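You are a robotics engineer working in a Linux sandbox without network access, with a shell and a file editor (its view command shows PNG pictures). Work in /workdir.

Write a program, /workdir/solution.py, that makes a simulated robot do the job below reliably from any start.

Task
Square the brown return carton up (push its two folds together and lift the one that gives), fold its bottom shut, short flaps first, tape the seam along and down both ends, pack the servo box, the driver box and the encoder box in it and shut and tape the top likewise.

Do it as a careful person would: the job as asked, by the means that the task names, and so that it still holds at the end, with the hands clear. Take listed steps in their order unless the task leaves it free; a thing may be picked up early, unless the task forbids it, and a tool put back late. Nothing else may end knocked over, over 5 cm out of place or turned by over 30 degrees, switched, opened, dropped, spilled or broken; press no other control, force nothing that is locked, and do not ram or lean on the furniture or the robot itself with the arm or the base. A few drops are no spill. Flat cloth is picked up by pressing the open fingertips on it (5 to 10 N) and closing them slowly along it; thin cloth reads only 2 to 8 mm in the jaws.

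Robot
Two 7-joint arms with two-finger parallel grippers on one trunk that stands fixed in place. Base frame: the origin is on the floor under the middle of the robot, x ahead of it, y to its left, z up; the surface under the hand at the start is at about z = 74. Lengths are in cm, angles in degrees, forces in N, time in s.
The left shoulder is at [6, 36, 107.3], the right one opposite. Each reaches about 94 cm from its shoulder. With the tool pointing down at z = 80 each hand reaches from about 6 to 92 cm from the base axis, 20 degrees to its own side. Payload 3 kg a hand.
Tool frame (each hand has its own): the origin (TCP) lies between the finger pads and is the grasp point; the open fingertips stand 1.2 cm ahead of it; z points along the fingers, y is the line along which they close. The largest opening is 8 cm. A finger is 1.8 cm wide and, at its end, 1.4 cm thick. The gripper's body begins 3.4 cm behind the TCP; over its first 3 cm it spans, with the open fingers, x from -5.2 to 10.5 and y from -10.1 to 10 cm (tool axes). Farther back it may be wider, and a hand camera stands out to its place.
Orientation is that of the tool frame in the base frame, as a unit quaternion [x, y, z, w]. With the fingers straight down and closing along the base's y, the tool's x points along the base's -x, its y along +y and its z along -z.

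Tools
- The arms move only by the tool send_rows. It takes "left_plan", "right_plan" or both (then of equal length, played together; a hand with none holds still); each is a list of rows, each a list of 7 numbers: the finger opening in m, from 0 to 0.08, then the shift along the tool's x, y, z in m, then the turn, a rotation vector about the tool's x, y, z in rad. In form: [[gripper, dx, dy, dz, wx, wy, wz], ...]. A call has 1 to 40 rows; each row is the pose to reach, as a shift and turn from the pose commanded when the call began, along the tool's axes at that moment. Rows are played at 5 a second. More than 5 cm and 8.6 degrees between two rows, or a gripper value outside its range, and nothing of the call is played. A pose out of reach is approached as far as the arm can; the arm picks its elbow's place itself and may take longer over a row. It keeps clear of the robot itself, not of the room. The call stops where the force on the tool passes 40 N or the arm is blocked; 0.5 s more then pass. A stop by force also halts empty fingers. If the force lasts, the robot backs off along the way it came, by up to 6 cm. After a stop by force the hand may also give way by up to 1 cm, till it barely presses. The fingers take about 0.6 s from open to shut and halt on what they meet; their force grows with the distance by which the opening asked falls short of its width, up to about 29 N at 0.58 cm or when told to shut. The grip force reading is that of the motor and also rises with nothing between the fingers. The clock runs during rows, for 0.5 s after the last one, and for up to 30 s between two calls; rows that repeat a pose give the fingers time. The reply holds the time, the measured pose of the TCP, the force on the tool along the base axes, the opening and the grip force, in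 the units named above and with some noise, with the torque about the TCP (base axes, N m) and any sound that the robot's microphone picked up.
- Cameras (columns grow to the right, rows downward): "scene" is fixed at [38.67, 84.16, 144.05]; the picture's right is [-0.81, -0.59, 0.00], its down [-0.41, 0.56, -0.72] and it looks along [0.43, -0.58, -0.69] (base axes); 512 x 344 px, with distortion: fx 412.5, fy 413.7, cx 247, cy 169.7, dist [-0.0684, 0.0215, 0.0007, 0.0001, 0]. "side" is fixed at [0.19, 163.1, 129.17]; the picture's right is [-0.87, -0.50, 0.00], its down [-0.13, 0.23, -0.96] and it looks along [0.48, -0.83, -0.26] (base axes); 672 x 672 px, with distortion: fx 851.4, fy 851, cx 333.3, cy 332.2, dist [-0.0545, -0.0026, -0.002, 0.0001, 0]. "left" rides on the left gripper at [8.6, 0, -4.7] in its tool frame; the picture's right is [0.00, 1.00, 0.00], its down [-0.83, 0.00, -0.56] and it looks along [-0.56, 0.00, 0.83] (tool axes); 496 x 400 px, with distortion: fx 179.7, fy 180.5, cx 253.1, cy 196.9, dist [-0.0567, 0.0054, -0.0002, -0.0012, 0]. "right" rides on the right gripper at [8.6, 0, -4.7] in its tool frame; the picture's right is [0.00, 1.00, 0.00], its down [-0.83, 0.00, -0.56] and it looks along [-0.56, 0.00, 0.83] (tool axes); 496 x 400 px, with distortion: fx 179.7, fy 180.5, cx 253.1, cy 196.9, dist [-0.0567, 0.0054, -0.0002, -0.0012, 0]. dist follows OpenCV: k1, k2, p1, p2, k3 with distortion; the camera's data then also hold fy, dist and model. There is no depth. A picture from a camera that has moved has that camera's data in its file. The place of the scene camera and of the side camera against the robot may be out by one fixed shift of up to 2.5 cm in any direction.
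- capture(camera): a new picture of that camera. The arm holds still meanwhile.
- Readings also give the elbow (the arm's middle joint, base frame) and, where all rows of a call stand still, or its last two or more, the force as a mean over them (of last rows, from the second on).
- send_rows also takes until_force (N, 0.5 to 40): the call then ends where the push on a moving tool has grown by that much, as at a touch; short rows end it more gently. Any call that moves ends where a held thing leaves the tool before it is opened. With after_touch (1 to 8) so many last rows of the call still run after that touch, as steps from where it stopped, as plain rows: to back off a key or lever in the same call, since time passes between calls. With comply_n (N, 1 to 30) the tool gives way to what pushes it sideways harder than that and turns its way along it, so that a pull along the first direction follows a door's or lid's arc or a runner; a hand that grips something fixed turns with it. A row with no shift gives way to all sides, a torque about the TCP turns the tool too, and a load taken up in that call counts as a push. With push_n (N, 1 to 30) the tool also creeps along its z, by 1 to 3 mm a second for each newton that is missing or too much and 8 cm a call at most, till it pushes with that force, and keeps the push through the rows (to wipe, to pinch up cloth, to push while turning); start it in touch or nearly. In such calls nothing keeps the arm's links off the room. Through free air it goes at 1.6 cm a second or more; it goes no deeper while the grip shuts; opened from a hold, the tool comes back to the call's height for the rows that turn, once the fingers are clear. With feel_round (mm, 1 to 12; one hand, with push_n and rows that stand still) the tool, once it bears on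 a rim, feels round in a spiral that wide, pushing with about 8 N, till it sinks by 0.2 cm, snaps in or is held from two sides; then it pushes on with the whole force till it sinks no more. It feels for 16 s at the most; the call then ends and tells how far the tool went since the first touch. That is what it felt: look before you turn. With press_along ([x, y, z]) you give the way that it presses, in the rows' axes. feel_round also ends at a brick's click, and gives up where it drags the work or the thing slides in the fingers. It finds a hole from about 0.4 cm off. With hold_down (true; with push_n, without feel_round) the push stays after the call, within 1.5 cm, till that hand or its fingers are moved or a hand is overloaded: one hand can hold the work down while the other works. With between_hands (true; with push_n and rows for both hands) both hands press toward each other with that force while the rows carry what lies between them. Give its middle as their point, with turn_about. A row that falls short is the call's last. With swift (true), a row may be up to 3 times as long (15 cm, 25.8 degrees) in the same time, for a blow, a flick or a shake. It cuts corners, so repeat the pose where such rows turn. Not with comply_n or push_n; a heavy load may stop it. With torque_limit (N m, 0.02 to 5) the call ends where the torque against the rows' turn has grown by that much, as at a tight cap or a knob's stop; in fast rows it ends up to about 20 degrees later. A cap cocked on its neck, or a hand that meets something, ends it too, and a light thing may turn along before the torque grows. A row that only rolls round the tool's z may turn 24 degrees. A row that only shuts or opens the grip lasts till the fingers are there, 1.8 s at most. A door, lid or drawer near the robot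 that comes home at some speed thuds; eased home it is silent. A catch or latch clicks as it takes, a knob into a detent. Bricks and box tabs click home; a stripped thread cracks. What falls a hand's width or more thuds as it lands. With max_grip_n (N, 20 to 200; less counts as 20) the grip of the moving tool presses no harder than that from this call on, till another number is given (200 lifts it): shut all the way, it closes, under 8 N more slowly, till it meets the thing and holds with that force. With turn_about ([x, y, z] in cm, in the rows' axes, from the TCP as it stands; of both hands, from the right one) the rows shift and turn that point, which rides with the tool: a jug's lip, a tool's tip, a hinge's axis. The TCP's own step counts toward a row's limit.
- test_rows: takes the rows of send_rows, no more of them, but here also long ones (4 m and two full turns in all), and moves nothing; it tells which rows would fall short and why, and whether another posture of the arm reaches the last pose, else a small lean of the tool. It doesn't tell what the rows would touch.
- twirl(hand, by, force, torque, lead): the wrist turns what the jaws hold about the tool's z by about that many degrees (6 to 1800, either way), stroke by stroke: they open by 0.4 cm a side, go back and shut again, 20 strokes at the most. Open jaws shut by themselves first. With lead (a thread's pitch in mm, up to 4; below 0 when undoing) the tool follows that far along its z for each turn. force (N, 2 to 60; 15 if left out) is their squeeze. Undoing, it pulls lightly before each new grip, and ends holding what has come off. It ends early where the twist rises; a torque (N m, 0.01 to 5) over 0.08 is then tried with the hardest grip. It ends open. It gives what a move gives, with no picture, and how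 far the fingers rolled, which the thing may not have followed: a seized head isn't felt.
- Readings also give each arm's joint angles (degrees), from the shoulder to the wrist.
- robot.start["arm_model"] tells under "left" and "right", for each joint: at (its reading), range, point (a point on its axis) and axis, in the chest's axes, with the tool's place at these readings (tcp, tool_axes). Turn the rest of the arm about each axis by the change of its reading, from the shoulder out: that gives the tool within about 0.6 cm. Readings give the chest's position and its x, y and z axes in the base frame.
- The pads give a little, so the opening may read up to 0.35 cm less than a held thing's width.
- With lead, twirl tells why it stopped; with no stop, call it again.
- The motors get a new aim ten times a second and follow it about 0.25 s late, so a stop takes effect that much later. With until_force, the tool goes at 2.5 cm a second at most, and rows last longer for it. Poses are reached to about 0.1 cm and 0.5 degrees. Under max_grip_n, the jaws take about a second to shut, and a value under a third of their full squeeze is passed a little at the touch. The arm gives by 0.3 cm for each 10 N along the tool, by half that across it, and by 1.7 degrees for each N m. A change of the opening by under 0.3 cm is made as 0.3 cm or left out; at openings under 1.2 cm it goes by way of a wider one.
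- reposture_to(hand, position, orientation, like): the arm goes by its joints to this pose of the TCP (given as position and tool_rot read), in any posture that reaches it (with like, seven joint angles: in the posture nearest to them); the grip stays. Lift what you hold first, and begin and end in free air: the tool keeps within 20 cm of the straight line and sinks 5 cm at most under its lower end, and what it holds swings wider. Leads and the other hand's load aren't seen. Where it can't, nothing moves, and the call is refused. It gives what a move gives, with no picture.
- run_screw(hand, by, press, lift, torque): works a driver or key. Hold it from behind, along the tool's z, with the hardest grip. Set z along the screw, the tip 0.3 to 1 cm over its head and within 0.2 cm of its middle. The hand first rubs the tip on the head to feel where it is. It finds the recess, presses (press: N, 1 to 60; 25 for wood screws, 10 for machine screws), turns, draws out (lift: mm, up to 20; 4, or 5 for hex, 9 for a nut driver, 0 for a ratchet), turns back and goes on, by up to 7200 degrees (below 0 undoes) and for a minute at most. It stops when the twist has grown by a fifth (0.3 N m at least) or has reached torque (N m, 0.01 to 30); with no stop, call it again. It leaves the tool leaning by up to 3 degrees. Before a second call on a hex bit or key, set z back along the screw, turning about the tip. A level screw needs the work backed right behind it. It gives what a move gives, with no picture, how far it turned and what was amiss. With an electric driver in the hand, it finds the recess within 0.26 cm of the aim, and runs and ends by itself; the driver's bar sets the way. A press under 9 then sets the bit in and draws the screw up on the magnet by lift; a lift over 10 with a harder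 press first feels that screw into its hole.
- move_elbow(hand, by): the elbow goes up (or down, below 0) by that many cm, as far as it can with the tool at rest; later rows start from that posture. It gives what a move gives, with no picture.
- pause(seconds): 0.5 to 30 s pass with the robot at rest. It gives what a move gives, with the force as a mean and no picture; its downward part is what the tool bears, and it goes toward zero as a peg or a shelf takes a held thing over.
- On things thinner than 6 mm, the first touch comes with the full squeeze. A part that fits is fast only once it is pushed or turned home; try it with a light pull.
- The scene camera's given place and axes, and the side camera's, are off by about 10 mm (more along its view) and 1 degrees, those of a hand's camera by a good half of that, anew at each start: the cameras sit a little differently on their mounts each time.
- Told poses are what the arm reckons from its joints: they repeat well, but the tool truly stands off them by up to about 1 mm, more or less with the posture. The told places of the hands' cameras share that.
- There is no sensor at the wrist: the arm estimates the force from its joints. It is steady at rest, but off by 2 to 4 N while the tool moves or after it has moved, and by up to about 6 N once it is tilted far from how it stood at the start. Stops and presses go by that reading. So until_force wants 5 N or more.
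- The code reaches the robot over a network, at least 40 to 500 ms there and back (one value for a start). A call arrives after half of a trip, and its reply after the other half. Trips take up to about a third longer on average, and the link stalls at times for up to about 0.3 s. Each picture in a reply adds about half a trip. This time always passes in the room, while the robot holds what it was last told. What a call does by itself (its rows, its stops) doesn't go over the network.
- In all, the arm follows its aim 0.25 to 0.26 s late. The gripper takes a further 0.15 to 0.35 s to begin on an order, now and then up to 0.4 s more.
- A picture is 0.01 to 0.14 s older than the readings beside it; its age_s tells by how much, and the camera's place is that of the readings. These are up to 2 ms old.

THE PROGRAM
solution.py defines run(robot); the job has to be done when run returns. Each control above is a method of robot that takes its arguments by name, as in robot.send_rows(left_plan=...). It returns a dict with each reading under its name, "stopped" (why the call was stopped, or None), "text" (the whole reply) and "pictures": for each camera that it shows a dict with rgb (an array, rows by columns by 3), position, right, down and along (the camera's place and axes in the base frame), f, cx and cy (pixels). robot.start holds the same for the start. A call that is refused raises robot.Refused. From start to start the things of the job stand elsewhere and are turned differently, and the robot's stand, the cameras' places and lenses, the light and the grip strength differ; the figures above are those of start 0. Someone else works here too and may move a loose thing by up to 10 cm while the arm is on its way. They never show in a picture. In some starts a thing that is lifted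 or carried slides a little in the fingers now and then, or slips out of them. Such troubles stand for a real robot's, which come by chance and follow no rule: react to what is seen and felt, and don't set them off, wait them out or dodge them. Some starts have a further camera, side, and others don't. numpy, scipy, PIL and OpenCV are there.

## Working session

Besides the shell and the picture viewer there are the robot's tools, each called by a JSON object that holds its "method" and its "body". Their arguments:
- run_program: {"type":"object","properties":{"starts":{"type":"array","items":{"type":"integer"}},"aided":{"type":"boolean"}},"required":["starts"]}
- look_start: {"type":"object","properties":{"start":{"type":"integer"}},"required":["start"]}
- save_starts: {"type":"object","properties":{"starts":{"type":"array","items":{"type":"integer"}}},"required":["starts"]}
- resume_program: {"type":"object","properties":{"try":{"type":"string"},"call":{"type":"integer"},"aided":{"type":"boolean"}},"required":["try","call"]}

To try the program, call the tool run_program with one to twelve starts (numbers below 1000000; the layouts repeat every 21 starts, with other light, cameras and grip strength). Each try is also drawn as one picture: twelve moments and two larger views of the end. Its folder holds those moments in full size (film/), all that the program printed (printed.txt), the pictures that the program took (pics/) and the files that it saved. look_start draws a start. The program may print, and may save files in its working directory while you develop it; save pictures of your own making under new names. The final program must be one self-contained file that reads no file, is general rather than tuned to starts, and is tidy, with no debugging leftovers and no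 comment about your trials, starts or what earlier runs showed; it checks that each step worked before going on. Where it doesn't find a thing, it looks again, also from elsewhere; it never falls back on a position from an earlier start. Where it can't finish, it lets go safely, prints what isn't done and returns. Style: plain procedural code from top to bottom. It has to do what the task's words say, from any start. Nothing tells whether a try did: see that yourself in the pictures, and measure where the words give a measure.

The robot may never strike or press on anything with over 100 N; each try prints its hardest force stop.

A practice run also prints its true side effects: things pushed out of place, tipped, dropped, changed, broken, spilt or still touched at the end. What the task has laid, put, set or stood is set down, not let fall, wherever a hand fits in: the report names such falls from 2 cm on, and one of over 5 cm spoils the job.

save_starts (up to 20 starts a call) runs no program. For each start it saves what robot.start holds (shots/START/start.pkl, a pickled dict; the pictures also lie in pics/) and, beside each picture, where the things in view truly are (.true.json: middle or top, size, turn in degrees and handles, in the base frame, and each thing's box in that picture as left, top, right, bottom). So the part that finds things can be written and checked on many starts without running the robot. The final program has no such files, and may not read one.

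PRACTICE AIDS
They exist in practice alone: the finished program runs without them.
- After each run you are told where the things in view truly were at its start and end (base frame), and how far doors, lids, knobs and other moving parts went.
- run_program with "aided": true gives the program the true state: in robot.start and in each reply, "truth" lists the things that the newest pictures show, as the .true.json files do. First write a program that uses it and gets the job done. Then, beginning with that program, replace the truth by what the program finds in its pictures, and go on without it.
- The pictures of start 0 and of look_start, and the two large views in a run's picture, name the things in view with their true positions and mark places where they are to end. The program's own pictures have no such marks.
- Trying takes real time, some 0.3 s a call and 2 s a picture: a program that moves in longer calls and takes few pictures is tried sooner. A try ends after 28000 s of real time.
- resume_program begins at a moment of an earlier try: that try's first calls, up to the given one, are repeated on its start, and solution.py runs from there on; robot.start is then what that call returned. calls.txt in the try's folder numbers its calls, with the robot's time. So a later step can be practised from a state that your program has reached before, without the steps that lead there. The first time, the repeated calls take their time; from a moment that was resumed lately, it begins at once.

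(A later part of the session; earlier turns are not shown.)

```bash
cd /workdir; sed -n 380,740p src/c_job.py
```

```text
    carton = find_carton()
    if carton.state == 'half shut':
        expect('top', UNFOLDED)
        roll_over(carton, at_height(carton.centre - 1.6 * carton.across, TABLE + 10.9),
                  at_height(now.site + 3.5 * X, TABLE + 6.9), (-78, 12), lean=14, opening=2.5, lift=3.5)
    check_state('top')


# ------------------------------------------------------------------ the flaps

def on_flap(hinge, out, fold, lean, radius, camera_side, faces=(-FINGER_WIDTH / 2, FINGER_WIDTH / 2), board=BOARD):
    """The pose in which a finger bears from the side out on a flap that is folded in by that angle.

    faces tells how far the finger's outer and inner face lie inward of the tool's axis.
    """
    up_flap, off_flap = Z * cos(fold) - out * sin(fold), out * cos(fold) + Z * sin(fold)
    up_finger, inward = Z * cos(lean) + out * sin(lean), Z * sin(lean) - out * cos(lean)
    outer, inner = faces
    if fold < -lean:
        tips = FLAP * up_flap - (FLAP - radius) * up_finger - inner * inward
    elif fold < 90 - lean:
        tips = radius * up_flap - inner * inward
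    else:
        tips = (radius - inner + outer) * up_flap - outer * inward
    return tips_at(hinge + board * off_flap + tips, leaning(out, lean, camera_side))


def arc(start, end):
    return np.linspace(start, end, int(abs(end - start) / 6) + 2)


def fold_short_flaps(carton, most):
    """Bends both short flaps in past square, each with the inner finger of an open hand."""
    flaps = hinges(carton, carton.state, short=True)
    start = min(*carton.folds[:2], 10) - 8

    def hands(fold, gap=0.0):
        return [shifted(on_flap(hinge, out, fold, np.interp(fold, [120, 170], [20, 3]),
                                np.interp(fold, [-30, 0], [5.2, 4.4]), -carton.across,
                                faces=(4.0, 4.0 + FINGER_THICKNESS)), gap * out) for hinge, out in flaps]

    now.opening.update(left=8.0, right=8.0)
    travel_both(hands(start, 1.5))
    move_both(*[hands(fold) for fold in arc(start, most)], step=1)
    move_both(*[hands(fold) for fold in arc(most, 50)], step=1.5)
    move_both(both_shifted(hands(50), 8 * Z))


def on_long_flap(hand, carton, end, fold, gap=0.0):
    hinge, out = hinges(carton, end, short=False)[HANDS.index(hand)]
    lean = np.interp(fold, [20, 80], [5, 22]) if hand == 'left' else np.interp(fold, [0, 60], [42, 52])
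    return shifted(on_flap(hinge, out, fold, lean, np.interp(fold, [20, 80], [5.2, 4.2]), out), gap * out)


def fold_long_flaps_together(carton):
    def hands(fold, gap=0.0):
        return [on_long_flap(hand, carton, 'bottom', fold, gap) for hand in HANDS]

    now.opening.update(left=8.0, right=8.0)
    travel_both(hands(0, 1.8))
    move_both(*[hands(fold) for fold in arc(0, 45)], step=0.8)
    move_both(*[hands(fold) for fold in arc(45, 92)], step=0.8)
    move_both(*[hands(fold) for fold in arc(92, 30)], step=1.5)
    move_both(both_shifted(hands(30), 6 * Z))


def fold_long_flaps_in_turn(carton):
    """The left hand holds both short flaps down while the right folds the near flap; then the far one."""
    far, near = np.minimum(carton.folds[2:], 10) - 8
    hold = tips_at(at_height(carton.centre + 4.3 * carton.across, RIM['top']), tool_axes(-Z, carton.across))
    now.opening.update(left=8.0, right=8.0)
    travel_both([shifted(hold, 7 * Z), on_long_flap('right', carton, 'top', near, 1.5)], RIM['top'] + 12)
    move('left', hold, step=0.8)
    move('right', *[on_long_flap('right', carton, 'top', fold) for fold in arc(near, 92)], step=1)
    move('left', shifted(hold, 3 * Z), step=1.5)
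    travel('left', on_long_flap('left', carton, 'top', far, 1.5), RIM['top'] + 9)
    move('left', *[on_long_flap('left', carton, 'top', fold) for fold in arc(far, 92)], step=1)
    move_both(*[[on_long_flap(hand, carton, 'top', fold) for hand in HANDS] for fold in arc(92, 25)], step=1.5)
    move_both(both_shifted([now.pose[hand] for hand in HANDS], 6 * Z))


def shut_end(short_most, short_rest, short_least, fold_long_flaps):
    """Folds the short flaps in, so far that they rest low enough for the long ones to pass, and then those."""
    carton = find_carton()
    if max(carton.folds[2:]) < 18:
        expect_folds((short_rest, short_rest, *carton.folds[2:]))
        fold_short_flaps(carton, short_most)
        carton = find_carton()
        if min(carton.folds[:2]) < short_least:
            raise Trouble('the short flaps did not stay in')
    expect_folds(FOLDED)
    fold_long_flaps(carton)
    if min(find_carton().folds[2:]) < 18:
        raise Trouble('the long flaps did not stay in')


def inside_flap(hinge, out, spread, lean=18):
    """The pose in which the fingers bear from inside on a flap that is spread by that angle."""
    return on_flap(hinge, -out, spread, -np.interp(spread, [20, 110], [lean, 0]),
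                   np.interp(spread, [20, 100], [5.3, 4.4]), out, board=0.0)


def spread_short_flaps(carton):
    def hands(spread):
        return [inside_flap(hinge, out, spread) for hinge, out in hinges(carton, 'top', short=True)]

    now.opening.update(left=8.0, right=8.0)
    travel_both(hands(-10), RIM['top'] + 11)
    move_both(*[hands(spread) for spread in arc(-10, 138)], step=1)
    move_both(*[hands(spread) for spread in arc(138, 55)], step=1.5)
    move_both(both_shifted(hands(55), 8 * Z))


def spread_long_flaps(carton):
    def hands(spread):
        return [inside_flap(hinge + 4.5 * SIDE[hand] * carton.along, out, spread, 18 if hand == 'left' else 32)
                for hand, (hinge, out) in zip(HANDS, hinges(carton, 'top', short=False))]

    rest_both()
    for hand, pose in zip(HANDS, hands(-10)):
        travel(hand, pose, RIM['top'] + 11)
    move_both(*[hands(spread) for spread in arc(-10, 108)], step=1)
    move_both(*[hands(spread) for spread in arc(108, 30)], step=1.5)
    move_both(both_shifted(hands(30), 7 * Z))


def open_top():
    """Bends the top flaps outward, so that a hand gets down to the rim."""
    carton = find_carton()
    if max(carton.folds[:2]) > -40:
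        expect_folds((*SPREAD[:2], *carton.folds[2:]))
        spread_short_flaps(carton)
        carton = find_carton()
    if max(carton.folds[2:]) > -35:
        expect_folds(SPREAD)
        spread_long_flaps(carton)
    if max(find_carton().folds) > -35:
        raise Trouble('the top flaps did not stay open')


# ------------------------------------------------------------------ taping

TAPE_YAW = 170.0
TAPE_PLACES = [-14.1, -11.9, *range(-9, 10, 2), 11.9, 14.1]    # from the seam's middle, and on down the end walls


def gun_waiting():
    return np.array([66.0, -24.0, 104.0]), gun_grip(gun_park())[1]


def end_hold(carton, height, twist=0.0):
    """The left hand's open fingers on both long flaps, near one end of the seam."""
    wrist_side = heading(carton.yaw + twist)
    return tips_at(at_height(carton.centre + 7 * carton.along, height), leaning(wrist_side, 30, wrist_side))


def side_hold(carton, height, aside):
    """The left hand's fingers that far beside the seam."""
    return tips_at(at_height(carton.centre + aside * carton.across - 1.5 * carton.along, height),
                   leaning(carton.across, 40, carton.across))


def press_on(hold, push):
    """Brings the left hand down to that pose, and on from there until it presses with that force."""
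    free = force('left')[2]
    move('left', hold, step=0.6)
    for _ in range(7):
        if force('left')[2] - free > push:
            return now.pose['left'][0][2] - hold[0][2]
        move('left', shifted(now.pose['left'], -0.15 * Z))
    raise Trouble('the flaps were not felt')


def press_flaps(carton, height, push):
    """Presses on both long flaps; tells the height of the fingertips at which that gives the force."""
    now.opening['left'] = 8.0
    travel('left', end_hold(carton, height + 5.5), height + 9)
    return height + press_on(end_hold(carton, height), push)


def lift_off():
    move('left', shifted(now.pose['left'], 6 * Z), step=1.2)


def slide_carton(centre, yaw, off, askew):
    """Presses on the long flaps and slides the carton until it is no farther off and askew from that place.

    It turns only while it slides, and it lags behind the hand's turn, the more while the flaps are loose.
    """
    for _ in range(5):
        carton = find_carton()
        turn = yaw - carton.yaw
        if np.linalg.norm(carton.centre - centre) < off and abs(turn) < askew:
            return carton
        expect(carton.state, carton.folds, centre, yaw)
        lag = np.sign(turn) * (2 if carton.state in now.taped else 10)
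        detour = np.clip(0.2 * abs(turn) - math.dist(centre, carton.centre), 0, 3)
        start, end = np.r_[carton.centre, carton.yaw, 0], np.r_[centre, yaw, lag]
        middle = (start + end) / 2 + [detour, detour, 0, 0, 0]
        height = press_flaps(carton, RIM[carton.state] + 0.4, 13)
        move('left', *[end_hold(thing_at(step, step[3]), height, step[4]) for a, b in ((start, middle), (middle, end))
                       for step in np.linspace(a, b, 8 + int(math.dist(a[:3], b[:3]) / 2))[1:]])
        lift_off()
    raise Trouble('the carton would not slide to its place')


def run_tape(carton):
    """Rolls the tape up the far wall, along the seam and down the near wall, and tears it off.

    Where it passes places that are still bare, it must be heard to unroll.
    """
    top, wall = RIM[carton.state] + BOARD / 2, LENGTH / 2 + BOARD + 1.1
    bare = now.bare[carton.state]
    at = np.array([-wall - 3.0, 5.0, 20.0, 0.0])    # along the seam, over the top, slope, beside the seam

    def pose(x, z, slope, aside):
        yaw = np.interp(x, [-9, 9], [min(carton.yaw, 164), max(carton.yaw, 176)])
        return roller_at(at_height(carton.centre + x * carton.along + aside * carton.across, top + z),
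                         heading(yaw), slope)

    def roll(*goals, step=0.7):
        poses = []
        for goal in goals:
            goal = np.r_[goal, at[len(goal):]]
            count = int(max(math.dist(at[:2], goal[:2]) / step, abs(goal[2] - at[2]) / 5)) + 1
            poses += [pose(*point) for point in np.linspace(at, goal, count + 1)[1:]]
            at[:] = goal
        move('right', *poses)

    def lay(points, inward):
        """Presses along the points; where no tape is heard to unroll, again, deeper or to one side."""
        lengths = [np.sign(x) * (LENGTH / 2 + BOARD - z) if inward[0] else x for x, z, _ in points]
        points = np.array([(*point, at[3]) for point in points])
        inward, aside = np.array([*inward, 0, 0]), np.array([0, 0, 0, 1])
        for i in range(len(points) - 1):
            due = {place for place in bare if lengths[i] < place < lengths[i + 1]}
            for change in (0, 0.4 * inward, 0.4 * inward + 1.2 * aside, 0.4 * inward - 1.2 * aside):
                start, end = points[i:i + 2] + change
                if not np.allclose(at, start):
                    roll(at - (1.2 if i or np.any(change) else 0) * inward, start - 1.2 * inward, step=1.2)
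                now.heard.clear()
                roll(start, end)
                if 'rip' in now.heard or not due:
                    break
            else:
                roll(at - 2.5 * inward)
                raise Trouble('the tape did not unroll')
            points += change
            bare.difference_update(due)
            if inward[1]:
                now.taped.add(carton.state)

    press_flaps(carton, top + 0.2, 12)
    move('right', pose(*at), step=3, turn=6)
    roll((-wall - 2.0, 0.0, -5), (-wall - 1.2, -6.3, -5), step=1.5)
    lay([(-wall + 1.6, z, -5) for z in (-6.3, -3.5, -0.6)], (1, 0))
    roll((-wall + 0.5, -0.3, -5), (-wall + 0.4, 1.0, -5), (-wall + 0.7, 2.1, 0), (-9.5, 2.1, 5))
    lay([(x, 0.85, 7) for x in (-9.5, -6.5, -3.5)], (0, -1))
    hold = side_hold(carton, top, 5.7)
    move('left', shifted(now.pose['left'], 3 * Z + carton.along), step=1.5)
    move('left', shifted(now.pose['left'], 3 * Z + 10 * carton.across), shifted(hold, 4 * Z + 2 * carton.across),
         shifted(hold, 1.2 * Z))
    move('left', hold, step=0.3)
    lay([(x, at[1], slope) for x, slope in ((-3.5, 7), (1.0, 10), (5.5, 10), (10.0, 10))], (0, -1))
    roll((11.3, 1.8, 15), (wall + 0.9, 1.2, 58), (wall + 0.9, -1.3, 84), step=1)
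    move('left', side_hold(carton, top + 1.2, 5.7), side_hold(carton, top + 1.2, 0.5), step=1.2)
    press_on(side_hold(carton, top - 0.1, 0.5), 8)
    lay([(wall - 0.65, z, slope) for z, slope in ((-1.3, 84), (-4.0, 88), (-7.0, 88))], (-1, 0))
    roll((wall + 2, -6.5, 88), (wall + 2, 0.0, 70), (wall + 1, 5.0, 50), step=1.5)
    lift_off()
    rest('left')
    roll((4.0, 6.0, 25), step=3)
    move('right', gun_waiting(), step=3, turn=6)


def bare_places(carton):
    """Those of the tape's places at which the seam has the same hue as the board beside it."""
    top, wall = RIM[carton.state] + BOARD, LENGTH / 2 + BOARD
    travel_both([looking(at_height(carton.centre + 25 * SIDE[hand] * carton.along - 11 * carton.across, top + 16),
                         at_height(carton.centre + 8 * SIDE[hand] * carton.along, top)) for hand in HANDS])
    views = {hand: photo(hand) for hand in HANDS}
    rest_both()
    bare = set()
    for place in TAPE_PLACES:
        point = at_height(carton.centre + np.clip(place, -wall, wall) * carton.along, top - max(abs(place) - wall, 0))
        on, beside = (colours_at(views['left' if place > 0 else 'right'],
                                 point + np.outer(np.r_[offsets, -offsets], carton.across))[:, 1:].mean(axis=0)
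                      for offsets in (np.linspace(0.4, 1.4, 6), np.linspace(4.0, 5.5, 6)))
        contrast = abs(on - beside).sum()
        if not contrast > (0.25 if abs(place) < wall else 0.09):
            bare.add(place)
    return bare


def tape_seam(end, gun_place):
    """Slides the carton to where the gun reaches both ends, tapes it, slides it back and lays the gun at that place."""
    bench = np.array([max(now.site[0], 66.0), -2.0, 0.0])
    back = np.array([now.site[0], max(SITE_Y, gun_place.centre[1] + 22), 0.0])
    now.bare.setdefault(end, set(TAPE_PLACES))
    for _ in range(4):
        if end in now.taped or 'right' not in now.held:
            slide_carton(back if end in now.taped else now.site, 88.0, 3.5, 20.0)
            rest('left')
        if end in now.taped:
            lay_gun(gun_place)
            now.bare[end] = bare_places(now.carton)
            if not now.bare[end]:
                return
        take_gun()
        move('right', gun_waiting(), step=2.5, turn=5)
        carton = slide_carton(bench, TAPE_YAW, 2.5, 9.0)
        expect_folds(carton.folds)
        run_tape(carton)
    raise Trouble('the tape does not cover the seam and both ends')


# ------------------------------------------------------------------ the job

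def back_off():
    """Brings both hands up and out of the way after a trouble; a box that is still held goes back to its place."""
    now.broken_off = True
    for hand in HANDS:
        now.pose[hand] = measured(hand)
        if hand in now.held and set_jaws(hand, 0.0, max_grip=200 if now.held[hand].name == GUN else 20) < 1:
            del now.held[hand]
        if hand not in now.held:
            rest(hand)
    for hand, held in list(now.held.items()):
        if held.name == GUN:
            move(hand, shifted(now.pose[hand], 12 * Z), step=2.5)
            move(hand, gun_waiting(), step=2.5, turn=5)
        else:
            put_down(hand, held.pose, 18.0)
            rest(hand)


def steps():
    return [
        ('finding the table and the things', find_table),
        *[('moving the %s aside' % name, partial(move_aside, name)) for name in BOXES],
        ('laying the tape gun ready', park_gun),
        ('squaring the carton up', square_up),
        ('standing it bottom up', stand_bottom_up),
        ('folding its bottom shut', partial(shut_end, 170, 92, 78, fold_long_flaps_together)),
        ('taping its bottom', lambda: tape_seam('bottom', gun_park())),
        ('laying it on its wall', lay_on_wall),
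        ('standing it upright', stand_upright),
        ('opening its top', open_top),
        *[('packing the ' + name, partial(pack, name)) for name in BOXES],
        ('folding its top shut', partial(shut_end, 140, 58, 48, fold_long_flaps_in_turn)),
        ('taping its top', lambda: tape_seam('top', now.gun_home)),
    ]
```

```bash
cd /workdir; cat src/b_look.py src/b_model.py
```

```text
# ------------------------------------------------------------------ pictures

CAMERA = np.array([8.6, 0.0, -4.7])    # in the tool's frame
CAMERA_SLANT = 34.2
# Eye and target of the left and of the right camera. The views differ in heading and slant.
SURVEY = [
    (((50, 46, 111), (72, 46, 74)), ((50, -14, 111), (72, -10, 74))),
    (((56, 70, 108), (76, 48, 74)), ((56, 8, 108), (76, -10, 74))),
    (((74, 72, 106), (76, 48, 74)), ((59, -14, 109), (65, -12, 74))),
    (((66, 38, 112), (72, 35, 74)), ((70, -26, 105), (75, 0, 74))),
    (((54, 24, 108), (74, 48, 74)), ((56, -30, 106), (76, -4, 74))),
    (((50, 38, 102), (88, 30, 78)), ((50, -6, 102), (88, 12, 78))),
]


def looking(eye, target):
    """The pose in which a hand's camera at eye shows the target a little above the picture's middle."""
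    sight = np.subtract(target, eye, dtype=float)
    back = -unit(at_height(sight, 0.0))
    axes = leaning(back, math.degrees(math.acos(-unit(sight)[2])) + 8 - CAMERA_SLANT, back)
    return eye - axes @ CAMERA, axes


def picture(hand, shot):
    """A hand camera's picture without distortion, with its colours and edges worked out."""
    lens = np.array([[shot['f'], 0, shot['cx']], [0, shot['fy'], shot['cy']], [0, 0, 1]])
    rows, columns = shot['rgb'].shape[:2]
    maps = cv2.initUndistortRectifyMap(lens, np.array(shot['dist'], float), None, lens, (columns, rows), cv2.CV_32F)
    rgb = cv2.remap(np.asarray(shot['rgb'], np.float32), *maps, cv2.INTER_CUBIC, borderMode=cv2.BORDER_REPLICATE)
    y, x = np.mgrid[:rows, :columns]
    x, y = abs(x - shot['cx']) / shot['f'], (y - shot['cy']) / shot['fy']
    clear = (y < np.where(x < 0.25, 0.62, 0.22)).astype(np.float32)    # the fingers and the hand hide the rest
    clear[[0, -1]] = clear[:, [0, -1]] = 0
    light = cv2.GaussianBlur(np.maximum(rgb, 0), (0, 0), 0.7) + 10
    channels = np.float32([[1 / 3, 1, 0], [1 / 3, -1, 1], [1 / 3, 0, -1]])    # grey, red - green, green - blue
    slope = (cv2.Sobel(light, -1, 1, 0) + 1j * cv2.Sobel(light, -1, 0, 1)) / (8 * cv2.GaussianBlur(light, (0, 0), 3))
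    slope = slope @ (channels * np.float32([1, 2.5, 2.5]))
    view = SimpleNamespace(hand=hand, lens=lens, rgb=rgb, clear=clear, colour=np.log(light) @ channels,
                           told_eye=np.array(shot['position'], float),
                           told_axes=np.column_stack([shot['right'], shot['down'], shot['along']]))
    # Edges as complex numbers of twice their normal's angle: their strength, and that levelled off at 1.
    view.edges = (slope ** 2).sum(axis=2) * clear
    view.lines = view.edges / ((abs(slope) ** 2).sum(axis=2) + 0.025 ** 2)
    mount_camera(view, now.mount[hand])
    return view


def mount_camera(view, mount):
    """Corrects the camera's told place by a shift and a turn, both in its own axes."""
    view.eye = view.told_eye + view.told_axes @ mount[:3]
    view.axes = view.told_axes @ Rotation.from_rotvec(np.radians(mount[3:])).as_matrix()


def photo(hand):
    return picture(hand, take(now.robot.capture(camera=hand))['pictures'][hand])


def pixels(view, points):
    """Where points show in a picture, as complex numbers: column and row."""
    seen = (points - view.eye) @ (view.lens @ view.axes.T).T
    return (seen[..., 0] + 1j * seen[..., 1]) / np.maximum(seen[..., 2], 1.0)


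def values_at(image, spots):
    rows, columns = image.shape[:2]
    return image[np.clip(spots.imag + 0.5, 0, rows - 1).astype(int), np.clip(spots.real + 0.5, 0, columns - 1).astype(int)]


def calibrate(views):
    """Finds how one camera truly sits on its hand, from marks that pairs of its views share."""
    sift = cv2.SIFT_create(nfeatures=1500, contrastThreshold=0.012, enable_precise_upscale=True)
    marks = []
    for view in views:
        grey = cv2.normalize(np.sqrt(np.maximum(view.rgb.mean(axis=2), 0)), None, 0, 255, cv2.NORM_MINMAX, cv2.CV_8U)
        spots, looks = sift.detectAndCompute(grey, view.clear.astype(np.uint8))
        rays = np.array([(*spot.pt, 1.0) for spot in spots]) @ np.linalg.inv(view.lens).T
        marks.append((rays / np.linalg.norm(rays, axis=1)[:, None], looks))
    pairs = []
    for i, j in itertools.combinations(range(len(views)), 2):
        matches = [(best.queryIdx, best.trainIdx) for best, second in cv2.BFMatcher().knnMatch(marks[i][1], marks[j][1], 2)
                   if best.distance < 0.8 * second.distance]
        first, second = np.array(matches, int).reshape(-1, 2).T
        pairs.append((views[i], marks[i][0][first], views[j], marks[j][0][second]))

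    def misses(mount):
        """How far the two rays to each mark pass each other, in pixels."""
        for view in views:
            mount_camera(view, mount)
        errors = []
        for one, rays, other, other_rays in pairs:
            base, a, b = unit(other.eye - one.eye), rays @ one.axes.T, other_rays @ other.axes.T
            errors.append(np.cross(a, b) @ base * one.lens[0, 0] / np.sqrt(2.0001 - (a @ base) ** 2 - (b @ base) ** 2))
        return np.concatenate(errors)

    mount = np.zeros(6)
    for scale in (3.0, 1.0, 0.3):
        mount = least_squares(lambda mount: np.r_[misses(mount), 0.3 * mount], mount, loss='cauchy', f_scale=scale).x
    if np.sum(abs(misses(mount)) < 0.6) < 60 or abs(mount).max() > 3:
        raise Trouble('the camera on the %s hand could not be calibrated' % views[0].hand)
    now.mount[views[0].hand] = mount


# ------------------------------------------------------------------ fitting shapes to pictures
# A shape is a function that gives blocks in a thing's own frame, each a corner and three edges.
# A fit is a vector: x, y and yaw of that frame, then the arguments of the shape.

def block(x, y, z):
    """An upright block between those pairs of limits."""
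    return np.vstack([[x[0], y[0], z[0]], np.diag([x[1] - x[0], y[1] - y[0], z[1] - z[0]])])


def placed(shape, fit):
    blocks = np.array(shape(*fit[3:]), float) @ turned(Z, fit[2]).T
    blocks[:, 0, :2] += fit[:2]
    return blocks


def outline(view, blocks, spacing):
    """Marks along the edges that the view shows: their blocks, their places in them and their edges' axes."""
    inverse = np.linalg.inv(blocks[:, 1:])
    eyes = np.einsum('bi,bij->bj', view.eye - blocks[:, 0], inverse)
    sizes = np.linalg.norm(blocks[:, 1:], axis=2)
    marks = []
    for number, axis, first, second in itertools.product(range(len(blocks)), range(3), (0, 1), (0, 1)):
        others = [(axis + 1) % 3, (axis + 2) % 3]
        facing = sum((eyes[number, other] - side) * (side - 0.5) > 0 for other, side in zip(others, (first, second)))
        if sizes[number, axis] > 0.8 and (facing == 1 or facing == 2 and sizes[number].min() > 1):
            count = math.ceil(sizes[number, axis] / spacing)
            marks += [(number, axis, *np.roll([(k + 0.5) / count, first, second], axis)) for k in range(count)]
    marks = np.array(marks)
    points = on_blocks(blocks, marks)[0]
    starts = np.einsum('mbi,bij->mbj', points[:, None] - blocks[:, 0], inverse)
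    inset = np.minimum(0.05 / sizes, 0.49)
    crossings = (np.array([inset, 1 - inset])[:, None] - starts) / (eyes - starts + 1e-9)
    hidden = np.maximum(crossings.min(axis=0).max(axis=2), 0) < np.minimum(crossings.max(axis=0).min(axis=2), 1)
    return marks[~hidden.any(axis=1) & (values_at(view.clear, pixels(view, points)) > 0)]


def on_blocks(blocks, marks):
    """The places of the marks and the directions of their edges."""
    numbers, axes = marks[:, :2].astype(int).T
    edges = blocks[numbers, 1 + axes]
    return (blocks[numbers, 0] + np.einsum('mi,mij->mj', marks[:, 2:], blocks[numbers, 1:]),
            edges / np.linalg.norm(edges, axis=1)[:, None])


def normals_at(view, points, directions):
    """The normals of edges in the picture, and the pixels to a cm along them."""
    ahead = (pixels(view, points + 0.1 * directions) - pixels(view, points)) * 10
    return 1j * ahead / (abs(ahead) + 1e-9), abs(ahead)


def support(views, shape, fit, split=0):
    """How well the pictures' edges agree with the shape's, from about 0 for chance to 1.

    With split, the blocks before that number and the others are judged apart, and the worse part counts.
    """
    blocks, agreement, length = placed(shape, fit), np.zeros(2), np.zeros(2)
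    for view in views:
        marks = outline(view, blocks, 0.7)
        points, directions = on_blocks(blocks, marks)
        normals, scale = normals_at(view, points, directions)
        parts = np.array([marks[:, 0] >= split, marks[:, 0] < split]) * scale
        agreement += parts @ (values_at(view.lines, pixels(view, points)) / normals ** 2).real
        length += parts.sum(axis=1)
    return min((agreement / np.maximum(length, 150))[:2 if split else 1])


def settle(views, shape, fit, spread):
    """Pulls a fit onto the nearest edges in the pictures; spread tells how far each of its numbers may stray."""
    start = fit = np.array(fit, float)
    for reach in (5.0, 3.5, 2.5, 2.0):
        blocks, aims = placed(shape, fit), []
        offsets = np.arange(-reach, reach + 0.1, 0.5)
        for view in views:
            marks = outline(view, blocks, 0.6)
            points, directions = on_blocks(blocks, marks)
            normals, scale = normals_at(view, points, directions)
            across = pixels(view, points)[:, None] + normals[:, None] * offsets
            edges = map_coordinates(view.edges, [across.imag, across.real], order=1)
            profile = np.sqrt(np.maximum((edges / normals[:, None] ** 2).real, 0))
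            before, peak, after = profile[:, :-2], profile[:, 1:-1], profile[:, 2:]
            merit = (peak > before) * (peak >= after) * peak / (peak + 0.05) * np.exp(-(offsets[1:-1] / reach) ** 2)
            best = np.arange(len(marks)), merit.argmax(axis=1)
            nudge = 0.25 * (after - before)[best] / np.maximum((2 * peak - before - after)[best], 1e-9)
            aims.append((view, marks, across[:, 1:-1][best] + np.clip(nudge, -0.3, 0.3) * normals, normals,
                         merit[best] ** 2 * scale / 5))

        def errors(fit):
            blocks = placed(shape, fit)
            misses = [((pixels(view, on_blocks(blocks, marks)[0]) - spots) / normals).real / (0.25 * reach)
                      for view, marks, spots, normals, _ in aims]
            return np.concatenate([np.sqrt(aim[4] * np.log1p(miss ** 2)) * np.sign(miss)
                                   for aim, miss in zip(aims, misses)] + [(fit - start) / spread])

        fit = least_squares(errors, fit, x_scale=spread, max_nfev=12).x
    return fit


def search(views, shape, guess, reach, turns, keep=4):
    """The likeliest fits within reach of the guess in x and y, turned by one of those angles from it."""
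    xs, ys = (np.arange(-extent, extent + 0.1, 0.6) for extent in np.broadcast_to(reach, 2))
    shifts = np.stack(np.meshgrid(xs, ys, [0.0], indexing='ij'), axis=-1).astype(np.float32)
    scores = np.zeros((len(turns), len(xs), len(ys)))
    for view in views:
        lines = cv2.GaussianBlur(view.lines.real, (0, 0), 1.5) + 1j * cv2.GaussianBlur(view.lines.imag, (0, 0), 1.5)
        for score, turn in zip(scores, turns):
            blocks = placed(shape, np.r_[guess[:2], guess[2] + turn, guess[3:]])
            points, directions = on_blocks(blocks, outline(view, blocks, 2.0))
            normals, scale = normals_at(view, points, directions)
            score += (values_at(lines, pixels(view, shifts + points)) @ (scale / normals ** 2)).real
    peaks = np.argwhere(scores == maximum_filter(scores, 5))
    peaks = peaks[np.argsort(-scores[tuple(peaks.T)])[:keep]]
    return [np.r_[guess[0] + xs[i], guess[1] + ys[j], guess[2] + turns[k], guess[3:]] for k, i, j in peaks]


def best_fit(views, shape, guesses, spread, split=0):
    fits = [settle(views, shape, guess, spread) for guess in guesses]
    return max(((support(views, shape, fit, split), fit) for fit in fits), key=lambda pair: pair[0])
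```

```bash
cd /workdir; cat src/b_things.py; cat dev/drv.py dev/aid.py dev/go
```

```text
# ------------------------------------------------------------------ finding the things

GUN, FLAT = 'tape gun', 'flat carton'
# How far the left, right, far and near flap are folded in.
UNFOLDED, FOLDED, SHUT, SPREAD = (0, 0, 0, 0), (88, 88, 38, 38), (90, 90, 90, 90), (-65, -65, -52, -52)
GUN_HUB = np.array([3.7, 0.92, TABLE + 5.35])
DEPTH = WALL / 2 + FLAP    # from the middle of the walls to the tips of unfolded flaps
TOPS = {**{name: size[2] for name, size in BOXES.items()}, GUN: 5.35, FLAT: 0.9}


def ring(centre, radius):
    points = [centre + radius * heading(angle) for angle in np.linspace(0, 360, 17)]
    return [np.array([a, b - a, 0.02 * unit(a - centre), 0.02 * Z]) for a, b in zip(points, points[1:])]


def shape_of(name, ground=TABLE):
    if name == GUN:
        blocks = [block((-15.25, -2.5), (-2.82, -0.78), (TABLE + 1.75, TABLE + 4.05))]
        blocks += ring(GUN_HUB, 3.62) + ring(GUN_HUB, 5.35)
    elif name == FLAT:
        blocks = [block(np.array([-0.5, 0.5]) * (LENGTH + WIDTH), (-DEPTH, DEPTH), (TABLE, TABLE + TOPS[name]))]
    else:    # a box, with a stripe along its lid
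        length, width, height = BOXES[name]
        ends, top = (-length / 2, length / 2), ground + height
        blocks = [block(ends, (-width / 2, width / 2), (ground, top)),
                  block(ends, (-0.43 * width, -0.335 * width), (top, top + 0.02))]
    return lambda: blocks


def thing_at(centre, yaw, **more):
    along = heading(yaw)
    return SimpleNamespace(centre=at_height(centre, 0.0), yaw=yaw, along=along, across=np.cross(along, Z), **more)


def colours_at(view, points):
    """The colours of those points, and NaN where the view does not show them."""
    spots = pixels(view, points)
    shown = (values_at(view.clear, spots) > 0) & ((points - view.eye) @ view.axes[:, 2] > 5)
    return np.where(shown[..., None], values_at(view.colour, spots), np.nan)


def from_above(views, height):
    """A grid over the table at that height, and its colours against the table's own."""
    xs, ys = np.arange(now.edge, now.edge + 46, 0.5), np.arange(-42, 86, 0.5)
    grid = np.stack(np.meshgrid(xs, ys, [TABLE + height], indexing='ij'), axis=-1)[:, :, 0]
    total, count = np.zeros(grid.shape), np.full(grid.shape[:2], 0.05)
    for view in views:
        colours = colours_at(view, grid)
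        shown = np.isfinite(colours[..., 0])
        table = colours[shown & (abs(grid[..., 0] - now.edge - 16) < 13) & (abs(grid[..., 1] - 30) < 52)]
        if len(table) > 100:
            palest = table[np.argsort(table[:, 1] + table[:, 2])[len(table) // 20:len(table) // 3]]
            weight = shown * (30 / np.linalg.norm(grid - view.eye, axis=2)) ** 3
            total += weight[..., None] * np.nan_to_num(colours - np.median(palest, axis=0))
            count += weight
    return grid, total / count[..., None]


def likeness(views, name):
    """A grid over the table, and how much that thing's colours show round each of its places, 1 being plenty."""
    def blurred(image, radius):
        return cv2.GaussianBlur(image, (0, 0), 2 * radius, borderType=cv2.BORDER_CONSTANT)

    grid, colours = from_above(views, TOPS[name])
    red, yellow = colours[..., 1], colours[..., 2]
    if name == 'servo box':
        score = blurred(np.clip(-2 * np.maximum(red, yellow), 0, 0.5), 2)
    elif name == 'driver box':
        score = blurred(np.clip(2 * np.minimum(-red, yellow + 0.05), 0, 0.5), 2)
    elif name == 'encoder box':    # white, with a red stripe
        ground = cv2.morphologyEx(red, cv2.MORPH_OPEN, np.ones((5, 5)))
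        white = maximum_filter(np.hypot(ground, yellow), 5) < 0.22
        score = 20 * blurred(np.clip(red - ground - 0.04, 0, 0.2) * white, 1.5)
    elif name == GUN:
        score = blurred(np.clip(red - yellow, 0, 0.6), 3)
    else:
        score = blurred(np.exp(-((red - 0.17) ** 2 + (yellow - 0.22) ** 2) / 0.12 ** 2), 7)
    return grid, score


def slit_darkness(views, flat):
    """How dark the slits between the flaps are where they should lie."""
    ends = np.r_[np.arange(5.5, 11, 0.5), -np.arange(5.5, 11, 0.5)]
    points = (at_height(flat.centre, TABLE + 1.3) + ends[:, None, None] * flat.across
              + ((WIDTH - LENGTH) / 2 + np.arange(-1.2, 1.3, 0.1))[:, None] * flat.along)
    greys = np.concatenate([colours_at(view, points)[..., 0] for view in views])
    greys = greys[np.isfinite(greys).all(axis=1)]
    return np.sum(np.median(greys, axis=1) - greys.min(axis=1))


def spot(views, name, *places):
    """Where the views show that thing lying on the table, at one of those places or elsewhere, or None."""
    grid, colour = likeness(views, name)
    peaks = (colour == maximum_filter(colour, 11)) & (colour > 0.04)
    for place in [*places, *grid[peaks][np.argsort(-colour[peaks])[:4]]]:
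        place = at_height(place, TABLE + TOPS[name])
        near = [view for view in views if np.isfinite(colours_at(view, place)[0])]
        near = sorted(near, key=lambda view: np.linalg.norm(view.eye - place))[:4]
        if not near:
            continue
        turns = np.arange(0, 180 if name == FLAT else 360, 10 if name in BOXES else 5)
        guesses = search(near, shape_of(name), np.r_[place[:2], 0.0], 3.0 if name in BOXES else 6.0, turns)
        score, fit = best_fit(near, shape_of(name), guesses, [2, 2, 10], split=name == GUN)
        hue = colour[np.linalg.norm(grid[..., :2] - fit[:2], axis=2) < 2].max(initial=0)
        if score > 0.55 and hue > 0.04:
            both_ways = [thing_at(fit, wrapped(fit[2] + turn), score=score, hue=hue) for turn in (0, 180)]
            now.seen[name] = max(both_ways, key=lambda flat: slit_darkness(near, flat)) if name == FLAT else both_ways[0]
            return now.seen[name]
    return None


def still_there(view, name):
    thing = now.seen[name]
    guesses = search([view], shape_of(name), np.r_[thing.centre[:2], thing.yaw], 0.6, (-4, -2, 0, 2, 4))
    return best_fit([view], shape_of(name), guesses, [0.3, 0.3, 2], split=name == GUN)[0] > 0.5


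def survey(shift=0.0):
    """Pictures of the whole table from both hands."""
    rest_both()
    views = []
    for pair in SURVEY:
        move_both([looking(np.add(eye, [0, shift, abs(shift)]), target) for eye, target in pair])
        views += [photo(hand) for hand in HANDS]
    rest_both()
    return views


def find_table():
    """Calibrates both cameras, finds the table's front edge and chooses the site of the work."""
    def edge():
        return [block((0, 0.02), (-35, 45), (TABLE - 0.02, TABLE))]

    views = survey()
    for hand in HANDS:
        calibrate([view for view in views if view.hand == hand])
    guesses = search(views, edge, np.array([55.0, SITE_Y, 0.0]), (11.4, 0), np.arange(-6, 7), keep=3)
    score, fit = best_fit(views, edge, guesses, [1, 0.01, 2])
    if score < 0.3:
        raise Trouble("the table's edge was not seen")
    now.edge, now.site = fit[0], np.array([fit[0] + 9.5, SITE_Y, 0.0])
    for name in TOPS:
        spot(views, name)


def hand_for(place):
    return 'left' if place[1] > SITE_Y else 'right'


def look_down(hand, place, back, up, bearing=0.0):
    """A picture of that place from so far back toward the shoulder, or round from there, and so far up."""
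    target = at_height(place, TABLE + 2)
    away = heading(yaw_of(target - SHOULDER[hand]) + bearing)
    poses = [looking(target - (back + more) * away + up * Z, target) for more in range(30)]
    now.opening[hand] = 8.0
    travel(hand, next((pose for pose in poses if within_reach(hand, pose)), poses[-1]))
    return photo(hand)


def find(name):
    """Looks closely at a thing where it was last seen, and over the whole table when it is not there."""
    back, up = (9, 18) if name in BOXES else (12, 25)
    for shift in (0, 0, 3, -3):
        if name in now.seen:
            expected = now.seen.pop(name).centre
            hand = {GUN: 'right', FLAT: 'left'}.get(name) or hand_for(expected)
            views = [look_down(hand, expected, back, up, bearing) for bearing in (-45 * SIDE[hand], 0)]
            thing = spot(views, name, expected)
            if thing and np.linalg.norm(thing.centre - expected) < 6:
                return thing
        if name not in now.seen:
            spot(survey(shift), name)
    raise Trouble('the %s was not found' % name)


def hinges(carton, end, short):
    """The hinge's middle and the outward direction of the left hand's flap and of the right hand's."""
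    out, half = (carton.along, LENGTH / 2) if short else (carton.across, WIDTH / 2)
    middle = at_height(carton.centre, RIM[end] - BOARD * short)
    return [(middle + half * out, out), (middle - half * out, -out)]


def carton_shape(state):
    """The carton lying on a long wall, open or with its far end shut, or standing with its bottom or top up."""
    half_x, half_y = LENGTH / 2 + BOARD, WIDTH / 2 + BOARD

    def lying(shear):
        body = block((-half_x, half_x), (-DEPTH if state == 'open' else -WALL / 2 - BOARD, DEPTH), (TABLE, TABLE + 2 * half_y))
        body[0, 0] -= WIDTH / 2 * sin(shear)
        body[3] = WIDTH * X * sin(shear) + (WIDTH * cos(shear) + 2 * BOARD) * Z
        return [body]

    def standing(shear, *folds):
        blocks = [block((-half_x, half_x), (-half_y, half_y), (TABLE, RIM[state]))]
        flaps = [flap for short in (True, False) for flap in hinges(thing_at(0 * X, 0), state, short)]
        for (hinge, out), fold, length in zip(flaps, folds, (WIDTH, WIDTH, LENGTH, LENGTH)):
            side = np.cross(Z, out) * (length - 0.5)
            blocks.append([hinge - side / 2, side, FLAP * (Z * cos(fold) - out * sin(fold)),
                           BOARD * (out * cos(fold) + Z * sin(fold))])
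        return np.array(blocks) @ np.array([X, Y + X * sin(shear), Z])

    return standing if state in RIM else lying


def fit_carton(views, expected, reach):
    state, shape, folds = expected.state, carton_shape(expected.state), expected.folds
    if state in now.taped:
        shape, folds = lambda shear: carton_shape(state)(shear, *SHUT), ()
    spread = [2, 2, 10, 2 if state in RIM else 8] + [15] * len(folds)
    guesses = []
    for shear in range(-87, 15, 6) if state == 'open' else [0]:
        guesses += search(views, shape, np.r_[expected.centre[:2], expected.yaw, shear, folds], reach,
                          np.arange(-reach, reach + 1) * 4, keep=3)
    guesses = sorted(guesses, key=lambda guess: -support(views, shape, guess))[:5]
    for guess in guesses:
        for i in range(4, len(guess)):
            options = [np.r_[guess[:i], fold, guess[i + 1:]] for fold in np.arange(-78, 100, 6)]
            guess[:] = max(options, key=lambda fit: support(views, shape, fit) - 4e-4 * abs(fit[i] - folds[i - 4]))
    score, fit = best_fit(views, shape, guesses, spread)
    return thing_at(fit, fit[2], shear=fit[3], folds=fit[4:], score=score, views=views, state=state)


def carton_views(carton, round_by):
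    """Two pictures from opposite corners; the left hand takes both while the right holds the gun."""
    centre, yaw, top = carton.centre, carton.yaw, RIM.get(carton.state, TABLE + 11)
    target = at_height(centre, (TABLE + top) / 2 + 2)
    offsets = [(-17, 21), (-17, -21)] if yaw < 130 else [(-20, 15), (12, 21)]
    if yaw < 130 and 'right' not in now.held:
        round_by += np.clip(yaw - 90, -20, 25)
    poses = [looking(at_height(centre, top + 22) + turned(Z, round_by) @ [*offset, 0], target) for offset in offsets]
    now.opening['left'] = 8.0
    if 'right' not in now.held:
        now.opening['right'] = 8.0
        travel_both(poses)
        return [photo(hand) for hand in HANDS]
    views = []
    for pose in poses[::-1]:
        travel('left', pose)
        views.append(photo('left'))
    return views


def expect(state, folds=(), centre=None, yaw=90.0):
    """Notes how the carton will be after the coming move: near that place, or else near the site."""
    before = now.carton if now.carton and now.carton.views else None
    now.carton = thing_at(now.site if centre is None else centre, yaw, state=state, folds=folds, views=None,
                          before=before)


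def expect_folds(folds):
    expect(now.carton.state, folds, now.carton.centre, now.carton.yaw)


def find_carton():
    """The carton as it was found last, or as it is found anew if something may have touched it since.

    After a move that was broken off it may as well be as it was before that move, or half way.
    """
    expected = now.carton
    if expected.views:
        return expected
    options = [expected]
    if now.broken_off and expected.before:
        before = expected.before
        options += [before, thing_at((before.centre + expected.centre) / 2, (before.yaw + expected.yaw) / 2,
                                     state=expected.state, folds=expected.folds)]
    for round_by, reach in ((0, 5), (15, 12), (-15, 12)):
        fits, views = [], None
        for option in options:
            if not views or np.linalg.norm(option.centre - expected.centre) > 6:
                views = carton_views(option, round_by)
            fits.append(fit_carton(views, option, reach))
        carton = max(fits, key=lambda fit: fit.score)
        if carton.score > 0.45:
            now.carton, now.broken_off = carton, False
            return carton
    raise Trouble('the carton was not found')
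def run(robot):
    begin(robot)
    if STATE:
        import base64; DEV.n, keep = pickle.loads(base64.b64decode(STATE)); vars(now).update(keep)
    job = steps()
    try:
        for i in range(FROM, min(TO + 1, len(job))):
            for attempt in range(TRIES):
                try:
                    job[i][1](); mark(i + 1, job[i][0]); break
                except (Trouble, robot.Refused) as e:
                    print('TROUBLE', i, DEV.n, str(e)[:120]); log('TROUBLE', e)
                    back_off()
            else: break
    except Exception as e:
        import traceback; log(traceback.format_exc()); print('CRASH', i, repr(e)[:150])

# ================= dev harness =================
import sys, pickle, os
np.set_printoptions(precision=2, suppress=True, linewidth=170)
DEV = SimpleNamespace(n=0, truth={}, quiet=False, log=open('log.txt', 'w', buffering=1), k=0, seen={})
def log(*a): print(*a, file=DEV.log)
def T(name):
    return DEV.truth.get(name) or DEV.truth.get('brown return carton ' + name)
def cstate():
    out = []
    for t in now.readings.get('truth') or []:
        n = t['name']
        if n == 'brown return carton': out.insert(0, 'C%s_y%.0f_t%s' % (','.join('%.1f' % v for v in t['centre']), t['yaw'], t.get('tilt')))
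        elif n.startswith('brown') and 'now' in t and abs(t['now']) > 1.5 and 'back wall' not in n and 'right wall' not in n:
            out.append('%s=%.0f' % (''.join(w[0] for w in n.split()[3:5]), t['now']))
    moved = []
    for t in now.readings.get('truth') or []:
        n = t['name']
        if n == 'red tape gun' and now.readings['right_opening'] < 2.4 and t.get('handles'):
            p, R = measured('right'); c = R.T @ (np.array(t['centre']) - p); hd = R.T @ (np.array(t['handles'][0]) - p)
            u = unit(c - hd - [0, 1.8, 0]); moved.append('sw%.1f,%.1f' % (math.degrees(math.atan2(u[2], -u[0])), c @ u - 4.3))
        elif not n.startswith('brown'):
            v = (tuple(t['centre']), t['yaw'], t.get('tilt'))
            if DEV.seen.setdefault(n, v) != v: moved.append('[%s_%s_y%.0f_t%s]' % (n[:5], ','.join('%.1f' % x for x in v[0]), v[1], v[2])); DEV.seen[n] = v
    return ' '.join(out[:1] + sorted(out[1:]) + moved)
_take = take
def take(reply):
    h0 = len(now.heard); _take(reply); DEV.n += 1
    for t in reply.get('truth') or []: DEV.truth[t['name']] = t
    f = sys._getframe(1); names = []
    while f and f.f_code.co_name != 'run':
        if f.f_code.co_name not in ('follow', 'move', 'move_both', 'travel', 'travel_both', 'take', 'photo', '_photo', 'set_jaws'): names.append('%s:%d' % (f.f_code.co_name, f.f_lineno))
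        f = f.f_back
    r = now.readings
    if 'left_position' in reply and not DEV.quiet:
        f1 = lambda v: ','.join('%.1f' % x for x in v)
        fm = lambda v: ','.join('%.0f' % x for x in v)
        arms = ''
        for h in HANDS:
            v = np.r_[r[h + '_position'], np.array(r[h + '_force']) / 20, r[h + '_opening']]
            if np.abs(v - DEV.seen.get(h, 0)).max() > 0.15 or ''.join(names).startswith('raise_elbow'): arms += '%s%s F%s%s ' % (h[0].upper(), f1(r[h + '_position']), fm(r[h + '_force']), (' o%.2f' % v[6] if v[6] < 7.8 else '') + (' q%s' % fm(r[h + '_joint angles'][:3]) if abs(r[h + '_joint angles'][2]) > 20 else '')); DEV.seen[h] = v
        cs = cstate().split(' '); new = [w for w in cs if w not in DEV.seen.get('cs', [])]; DEV.seen['cs'] = cs
        log('%d %s %s| %s %s %s' % (DEV.n, names[0] if names else '', arms, ' '.join(new), ' '.join(now.heard[h0:]), reply['stopped'] or ''))
        extra = [l for l in reply['text'].splitlines() if l.strip() and not l.startswith(('left_', 'right_', 'time', 'chest', 'heard', 'left joints', 'right joints', 'taken', 'stops so far')) and l != reply['stopped']]
        if extra and not reply['stopped']: log('   >>', ' / '.join(extra)[:260])
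        for h in HANDS:
            q = r[h + '_joint angles']
            if abs(q[4]) > 160 or q[5] < -29 or q[6] > 115 or q[6] < -205 or q[3] < 32 or abs(q[1]) > 95 or abs(q[0]) > 160 or abs(q[2]) > 160: log('   limit?', h, q)
    return reply
_photo, _find, _fit_carton = photo, find, fit_carton
def photo(hand):
    r = take(now.robot.capture(camera=hand)); pic = r['pictures'][hand]; f = sys._getframe(1); tag = 'x'
    while f:
        n = f.f_code.co_name
        if n == 'survey': tag = 'survey'; break
        if n == 'find' and 'name' in f.f_locals: tag = f.f_locals['name'].split()[0]; break
        if n == 'carton_views': tag = f.f_locals['carton'].state.split()[0]; break
        if n == 'pick_up': tag = 'pre'; break
        if n == 'bare_places': tag = 'seam'; break
        if n == 'look_inside': tag = 'inside'; break
        f = f.f_back
    DEV.k += 1
    pickle.dump(dict(pic=pic, tag=tag, cam=hand, truth=dict(DEV.truth), fresh=[t['name'] for t in r.get('truth') or []], pose={h: measured(h) for h in HANDS}, call=DEV.n, edge=now.edge, mount=dict(now.mount)), open('look_%03d_%s_%s.pkl' % (DEV.k, tag, hand), 'wb'))
    return picture(hand, pic)
def find(name):
    x = _find(name); t = T({GUN: 'red tape gun', FLAT: 'brown return carton'}.get(name, name)); err = ''
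    if t: err = 'err %s %.1f' % ((x.centre - t['centre'] - 7 * (name == FLAT) * heading(t['yaw']))[:2], wrapped(x.yaw - t['yaw'], 180 if name in BOXES else 360))
    log('   found', name, x.centre[:2], '%.0f s%.2f' % (x.yaw, x.score), err)
    return x
def true_carton(state):
    t = T('brown return carton'); yaw = 90 + wrapped(t['yaw'] - 90, 180)
    if yaw < 30: yaw += 180
    c = np.array(t['centre']); ac = np.cross(heading(yaw), Z)
    if state == 'bottom': c = c + 7.18 * ac
    if state == 'top': c = c - 7.18 * ac
    if T('left wall'): c = c - heading(t['yaw']) * 7 * sin(T('left wall')['now'] - 90)
    return thing_at(c, yaw)
_best_fit = best_fit
def best_fit(views, *a, **k):
    r = _best_fit(views, *a, **k); f = sys._getframe(1)
    if f.f_code.co_name == 'still_there': log('   pre', f.f_locals['name'], 's%.2f' % r[0])
    if f.f_code.co_name == 'look_inside':
        t = T(f.f_locals['other']); log('   found inside', f.f_locals['other'], r[1].round(1), 's%.2f' % r[0], t and 'err %s %.1f' % (r[1][:2] - t['centre'][:2], wrapped(r[1][2] - t['yaw'], 180)))
    return r
def fit_carton(views, expected, reach):
    state, folds = expected.state, expected.folds
    x = _fit_carton(views, expected, reach); err = ''
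    pickle.dump(dict(state=state, expected=(expected.centre, expected.yaw), folds=folds, reach=reach, looks=(DEV.k - 1, DEV.k)), open('fit_%03d.pkl' % DEV.k, 'wb'))
    if T('brown return carton'):
        t = true_carton(state); err = 'err %s %.1f' % ((x.centre - t.centre)[:2], x.yaw - t.yaw)
        if state in RIM: err += ' true %s' % [round((T('%s %s flap' % (n, state)) or {'now': 999})['now']) for n in ('left', 'right', *(('back', 'front') if state == 'bottom' else ('front', 'back')))]
    log('   carton', state, x.centre[:2], '%.0f sh%.0f s%.2f' % (x.yaw, x.shear, x.score), x.folds.round().astype(int), err)
    return x
_colours_at = colours_at
def colours_at(view, points):
    r = _colours_at(view, points); f = sys._getframe(1)
    if f.f_code.co_name == '<genexpr>' and f.f_back.f_code.co_name == 'bare_places':
        DEV.cs = getattr(DEV, 'cs', []) + [r[:, 1:].mean(axis=0)]
        if len(DEV.cs) == 2 * len(TAPE_PLACES):
            log('   tape', ' '.join('%.0f' % (100 * np.nan_to_num(abs(a - b).sum())) for a, b in zip(DEV.cs[::2], DEV.cs[1::2]))); DEV.cs = []
    return r
def begin(robot):
    now.robot = robot; now.readings.update(robot.start)
    for h in HANDS:
        now.pose[h] = measured(h); o = robot.start[h + '_opening']; now.opening[h] = 8.0 if o > 7.8 else o; now.mount[h] = np.zeros(6)
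    for t in robot.start.get('truth') or []: DEV.truth[t['name']] = t
def mark(i, s):
    log('####', i, s, 't=%.0f' % now.readings['time'])
    keep = {k: getattr(now, k) for k in ('held', 'mount', 'seen', 'edge', 'site', 'gun_home', 'taped', 'packed', 'bare')}
    keep['carton'] = now.carton and SimpleNamespace(**{**vars(now.carton), 'views': None, 'before': None})
    pickle.dump((DEV.n, keep), open('state_%02d.pkl' % i, 'wb'))
def tst(hand, *poses):
    place, axes = now.pose[hand]
    rows = [[0.08, *map(float, axes.T @ (p[0] - place) / 100), *map(float, Rotation.from_matrix(axes.T @ p[1]).as_rotvec())] for p in poses]
    return now.robot.test_rows(**{hand + '_plan': rows})['text'].replace('\n', ' / ')[:170]
#!/usr/bin/env python3
"""go FROM TO [run] [tries]: builds the stage driver; with a run, its state before step FROM"""
import sys, glob, base64, pickle, ast
a = sys.argv[1:]; st = ''
if len(a) > 2 and a[2] != '-':
    raw = open(glob.glob('/workdir/runs/%s*/state_%02d.pkl' % (a[2], int(a[0])))[0], 'rb').read(); st = base64.b64encode(raw).decode(); print('resume at call', pickle.loads(raw)[0])
s = ''.join(open(f).read() for f in sorted(glob.glob('/workdir/src/*.py')) + ['/workdir/dev/aid.py', '/workdir/dev/drv.py'])
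s += 'FROM, TO, TRIES, STATE = %s, %s, %s, %r\n' % (a[0], a[1], a[3] if len(a) > 3 else 1, st)
ast.parse(s); open('/workdir/solution.py', 'w').write(s)
```

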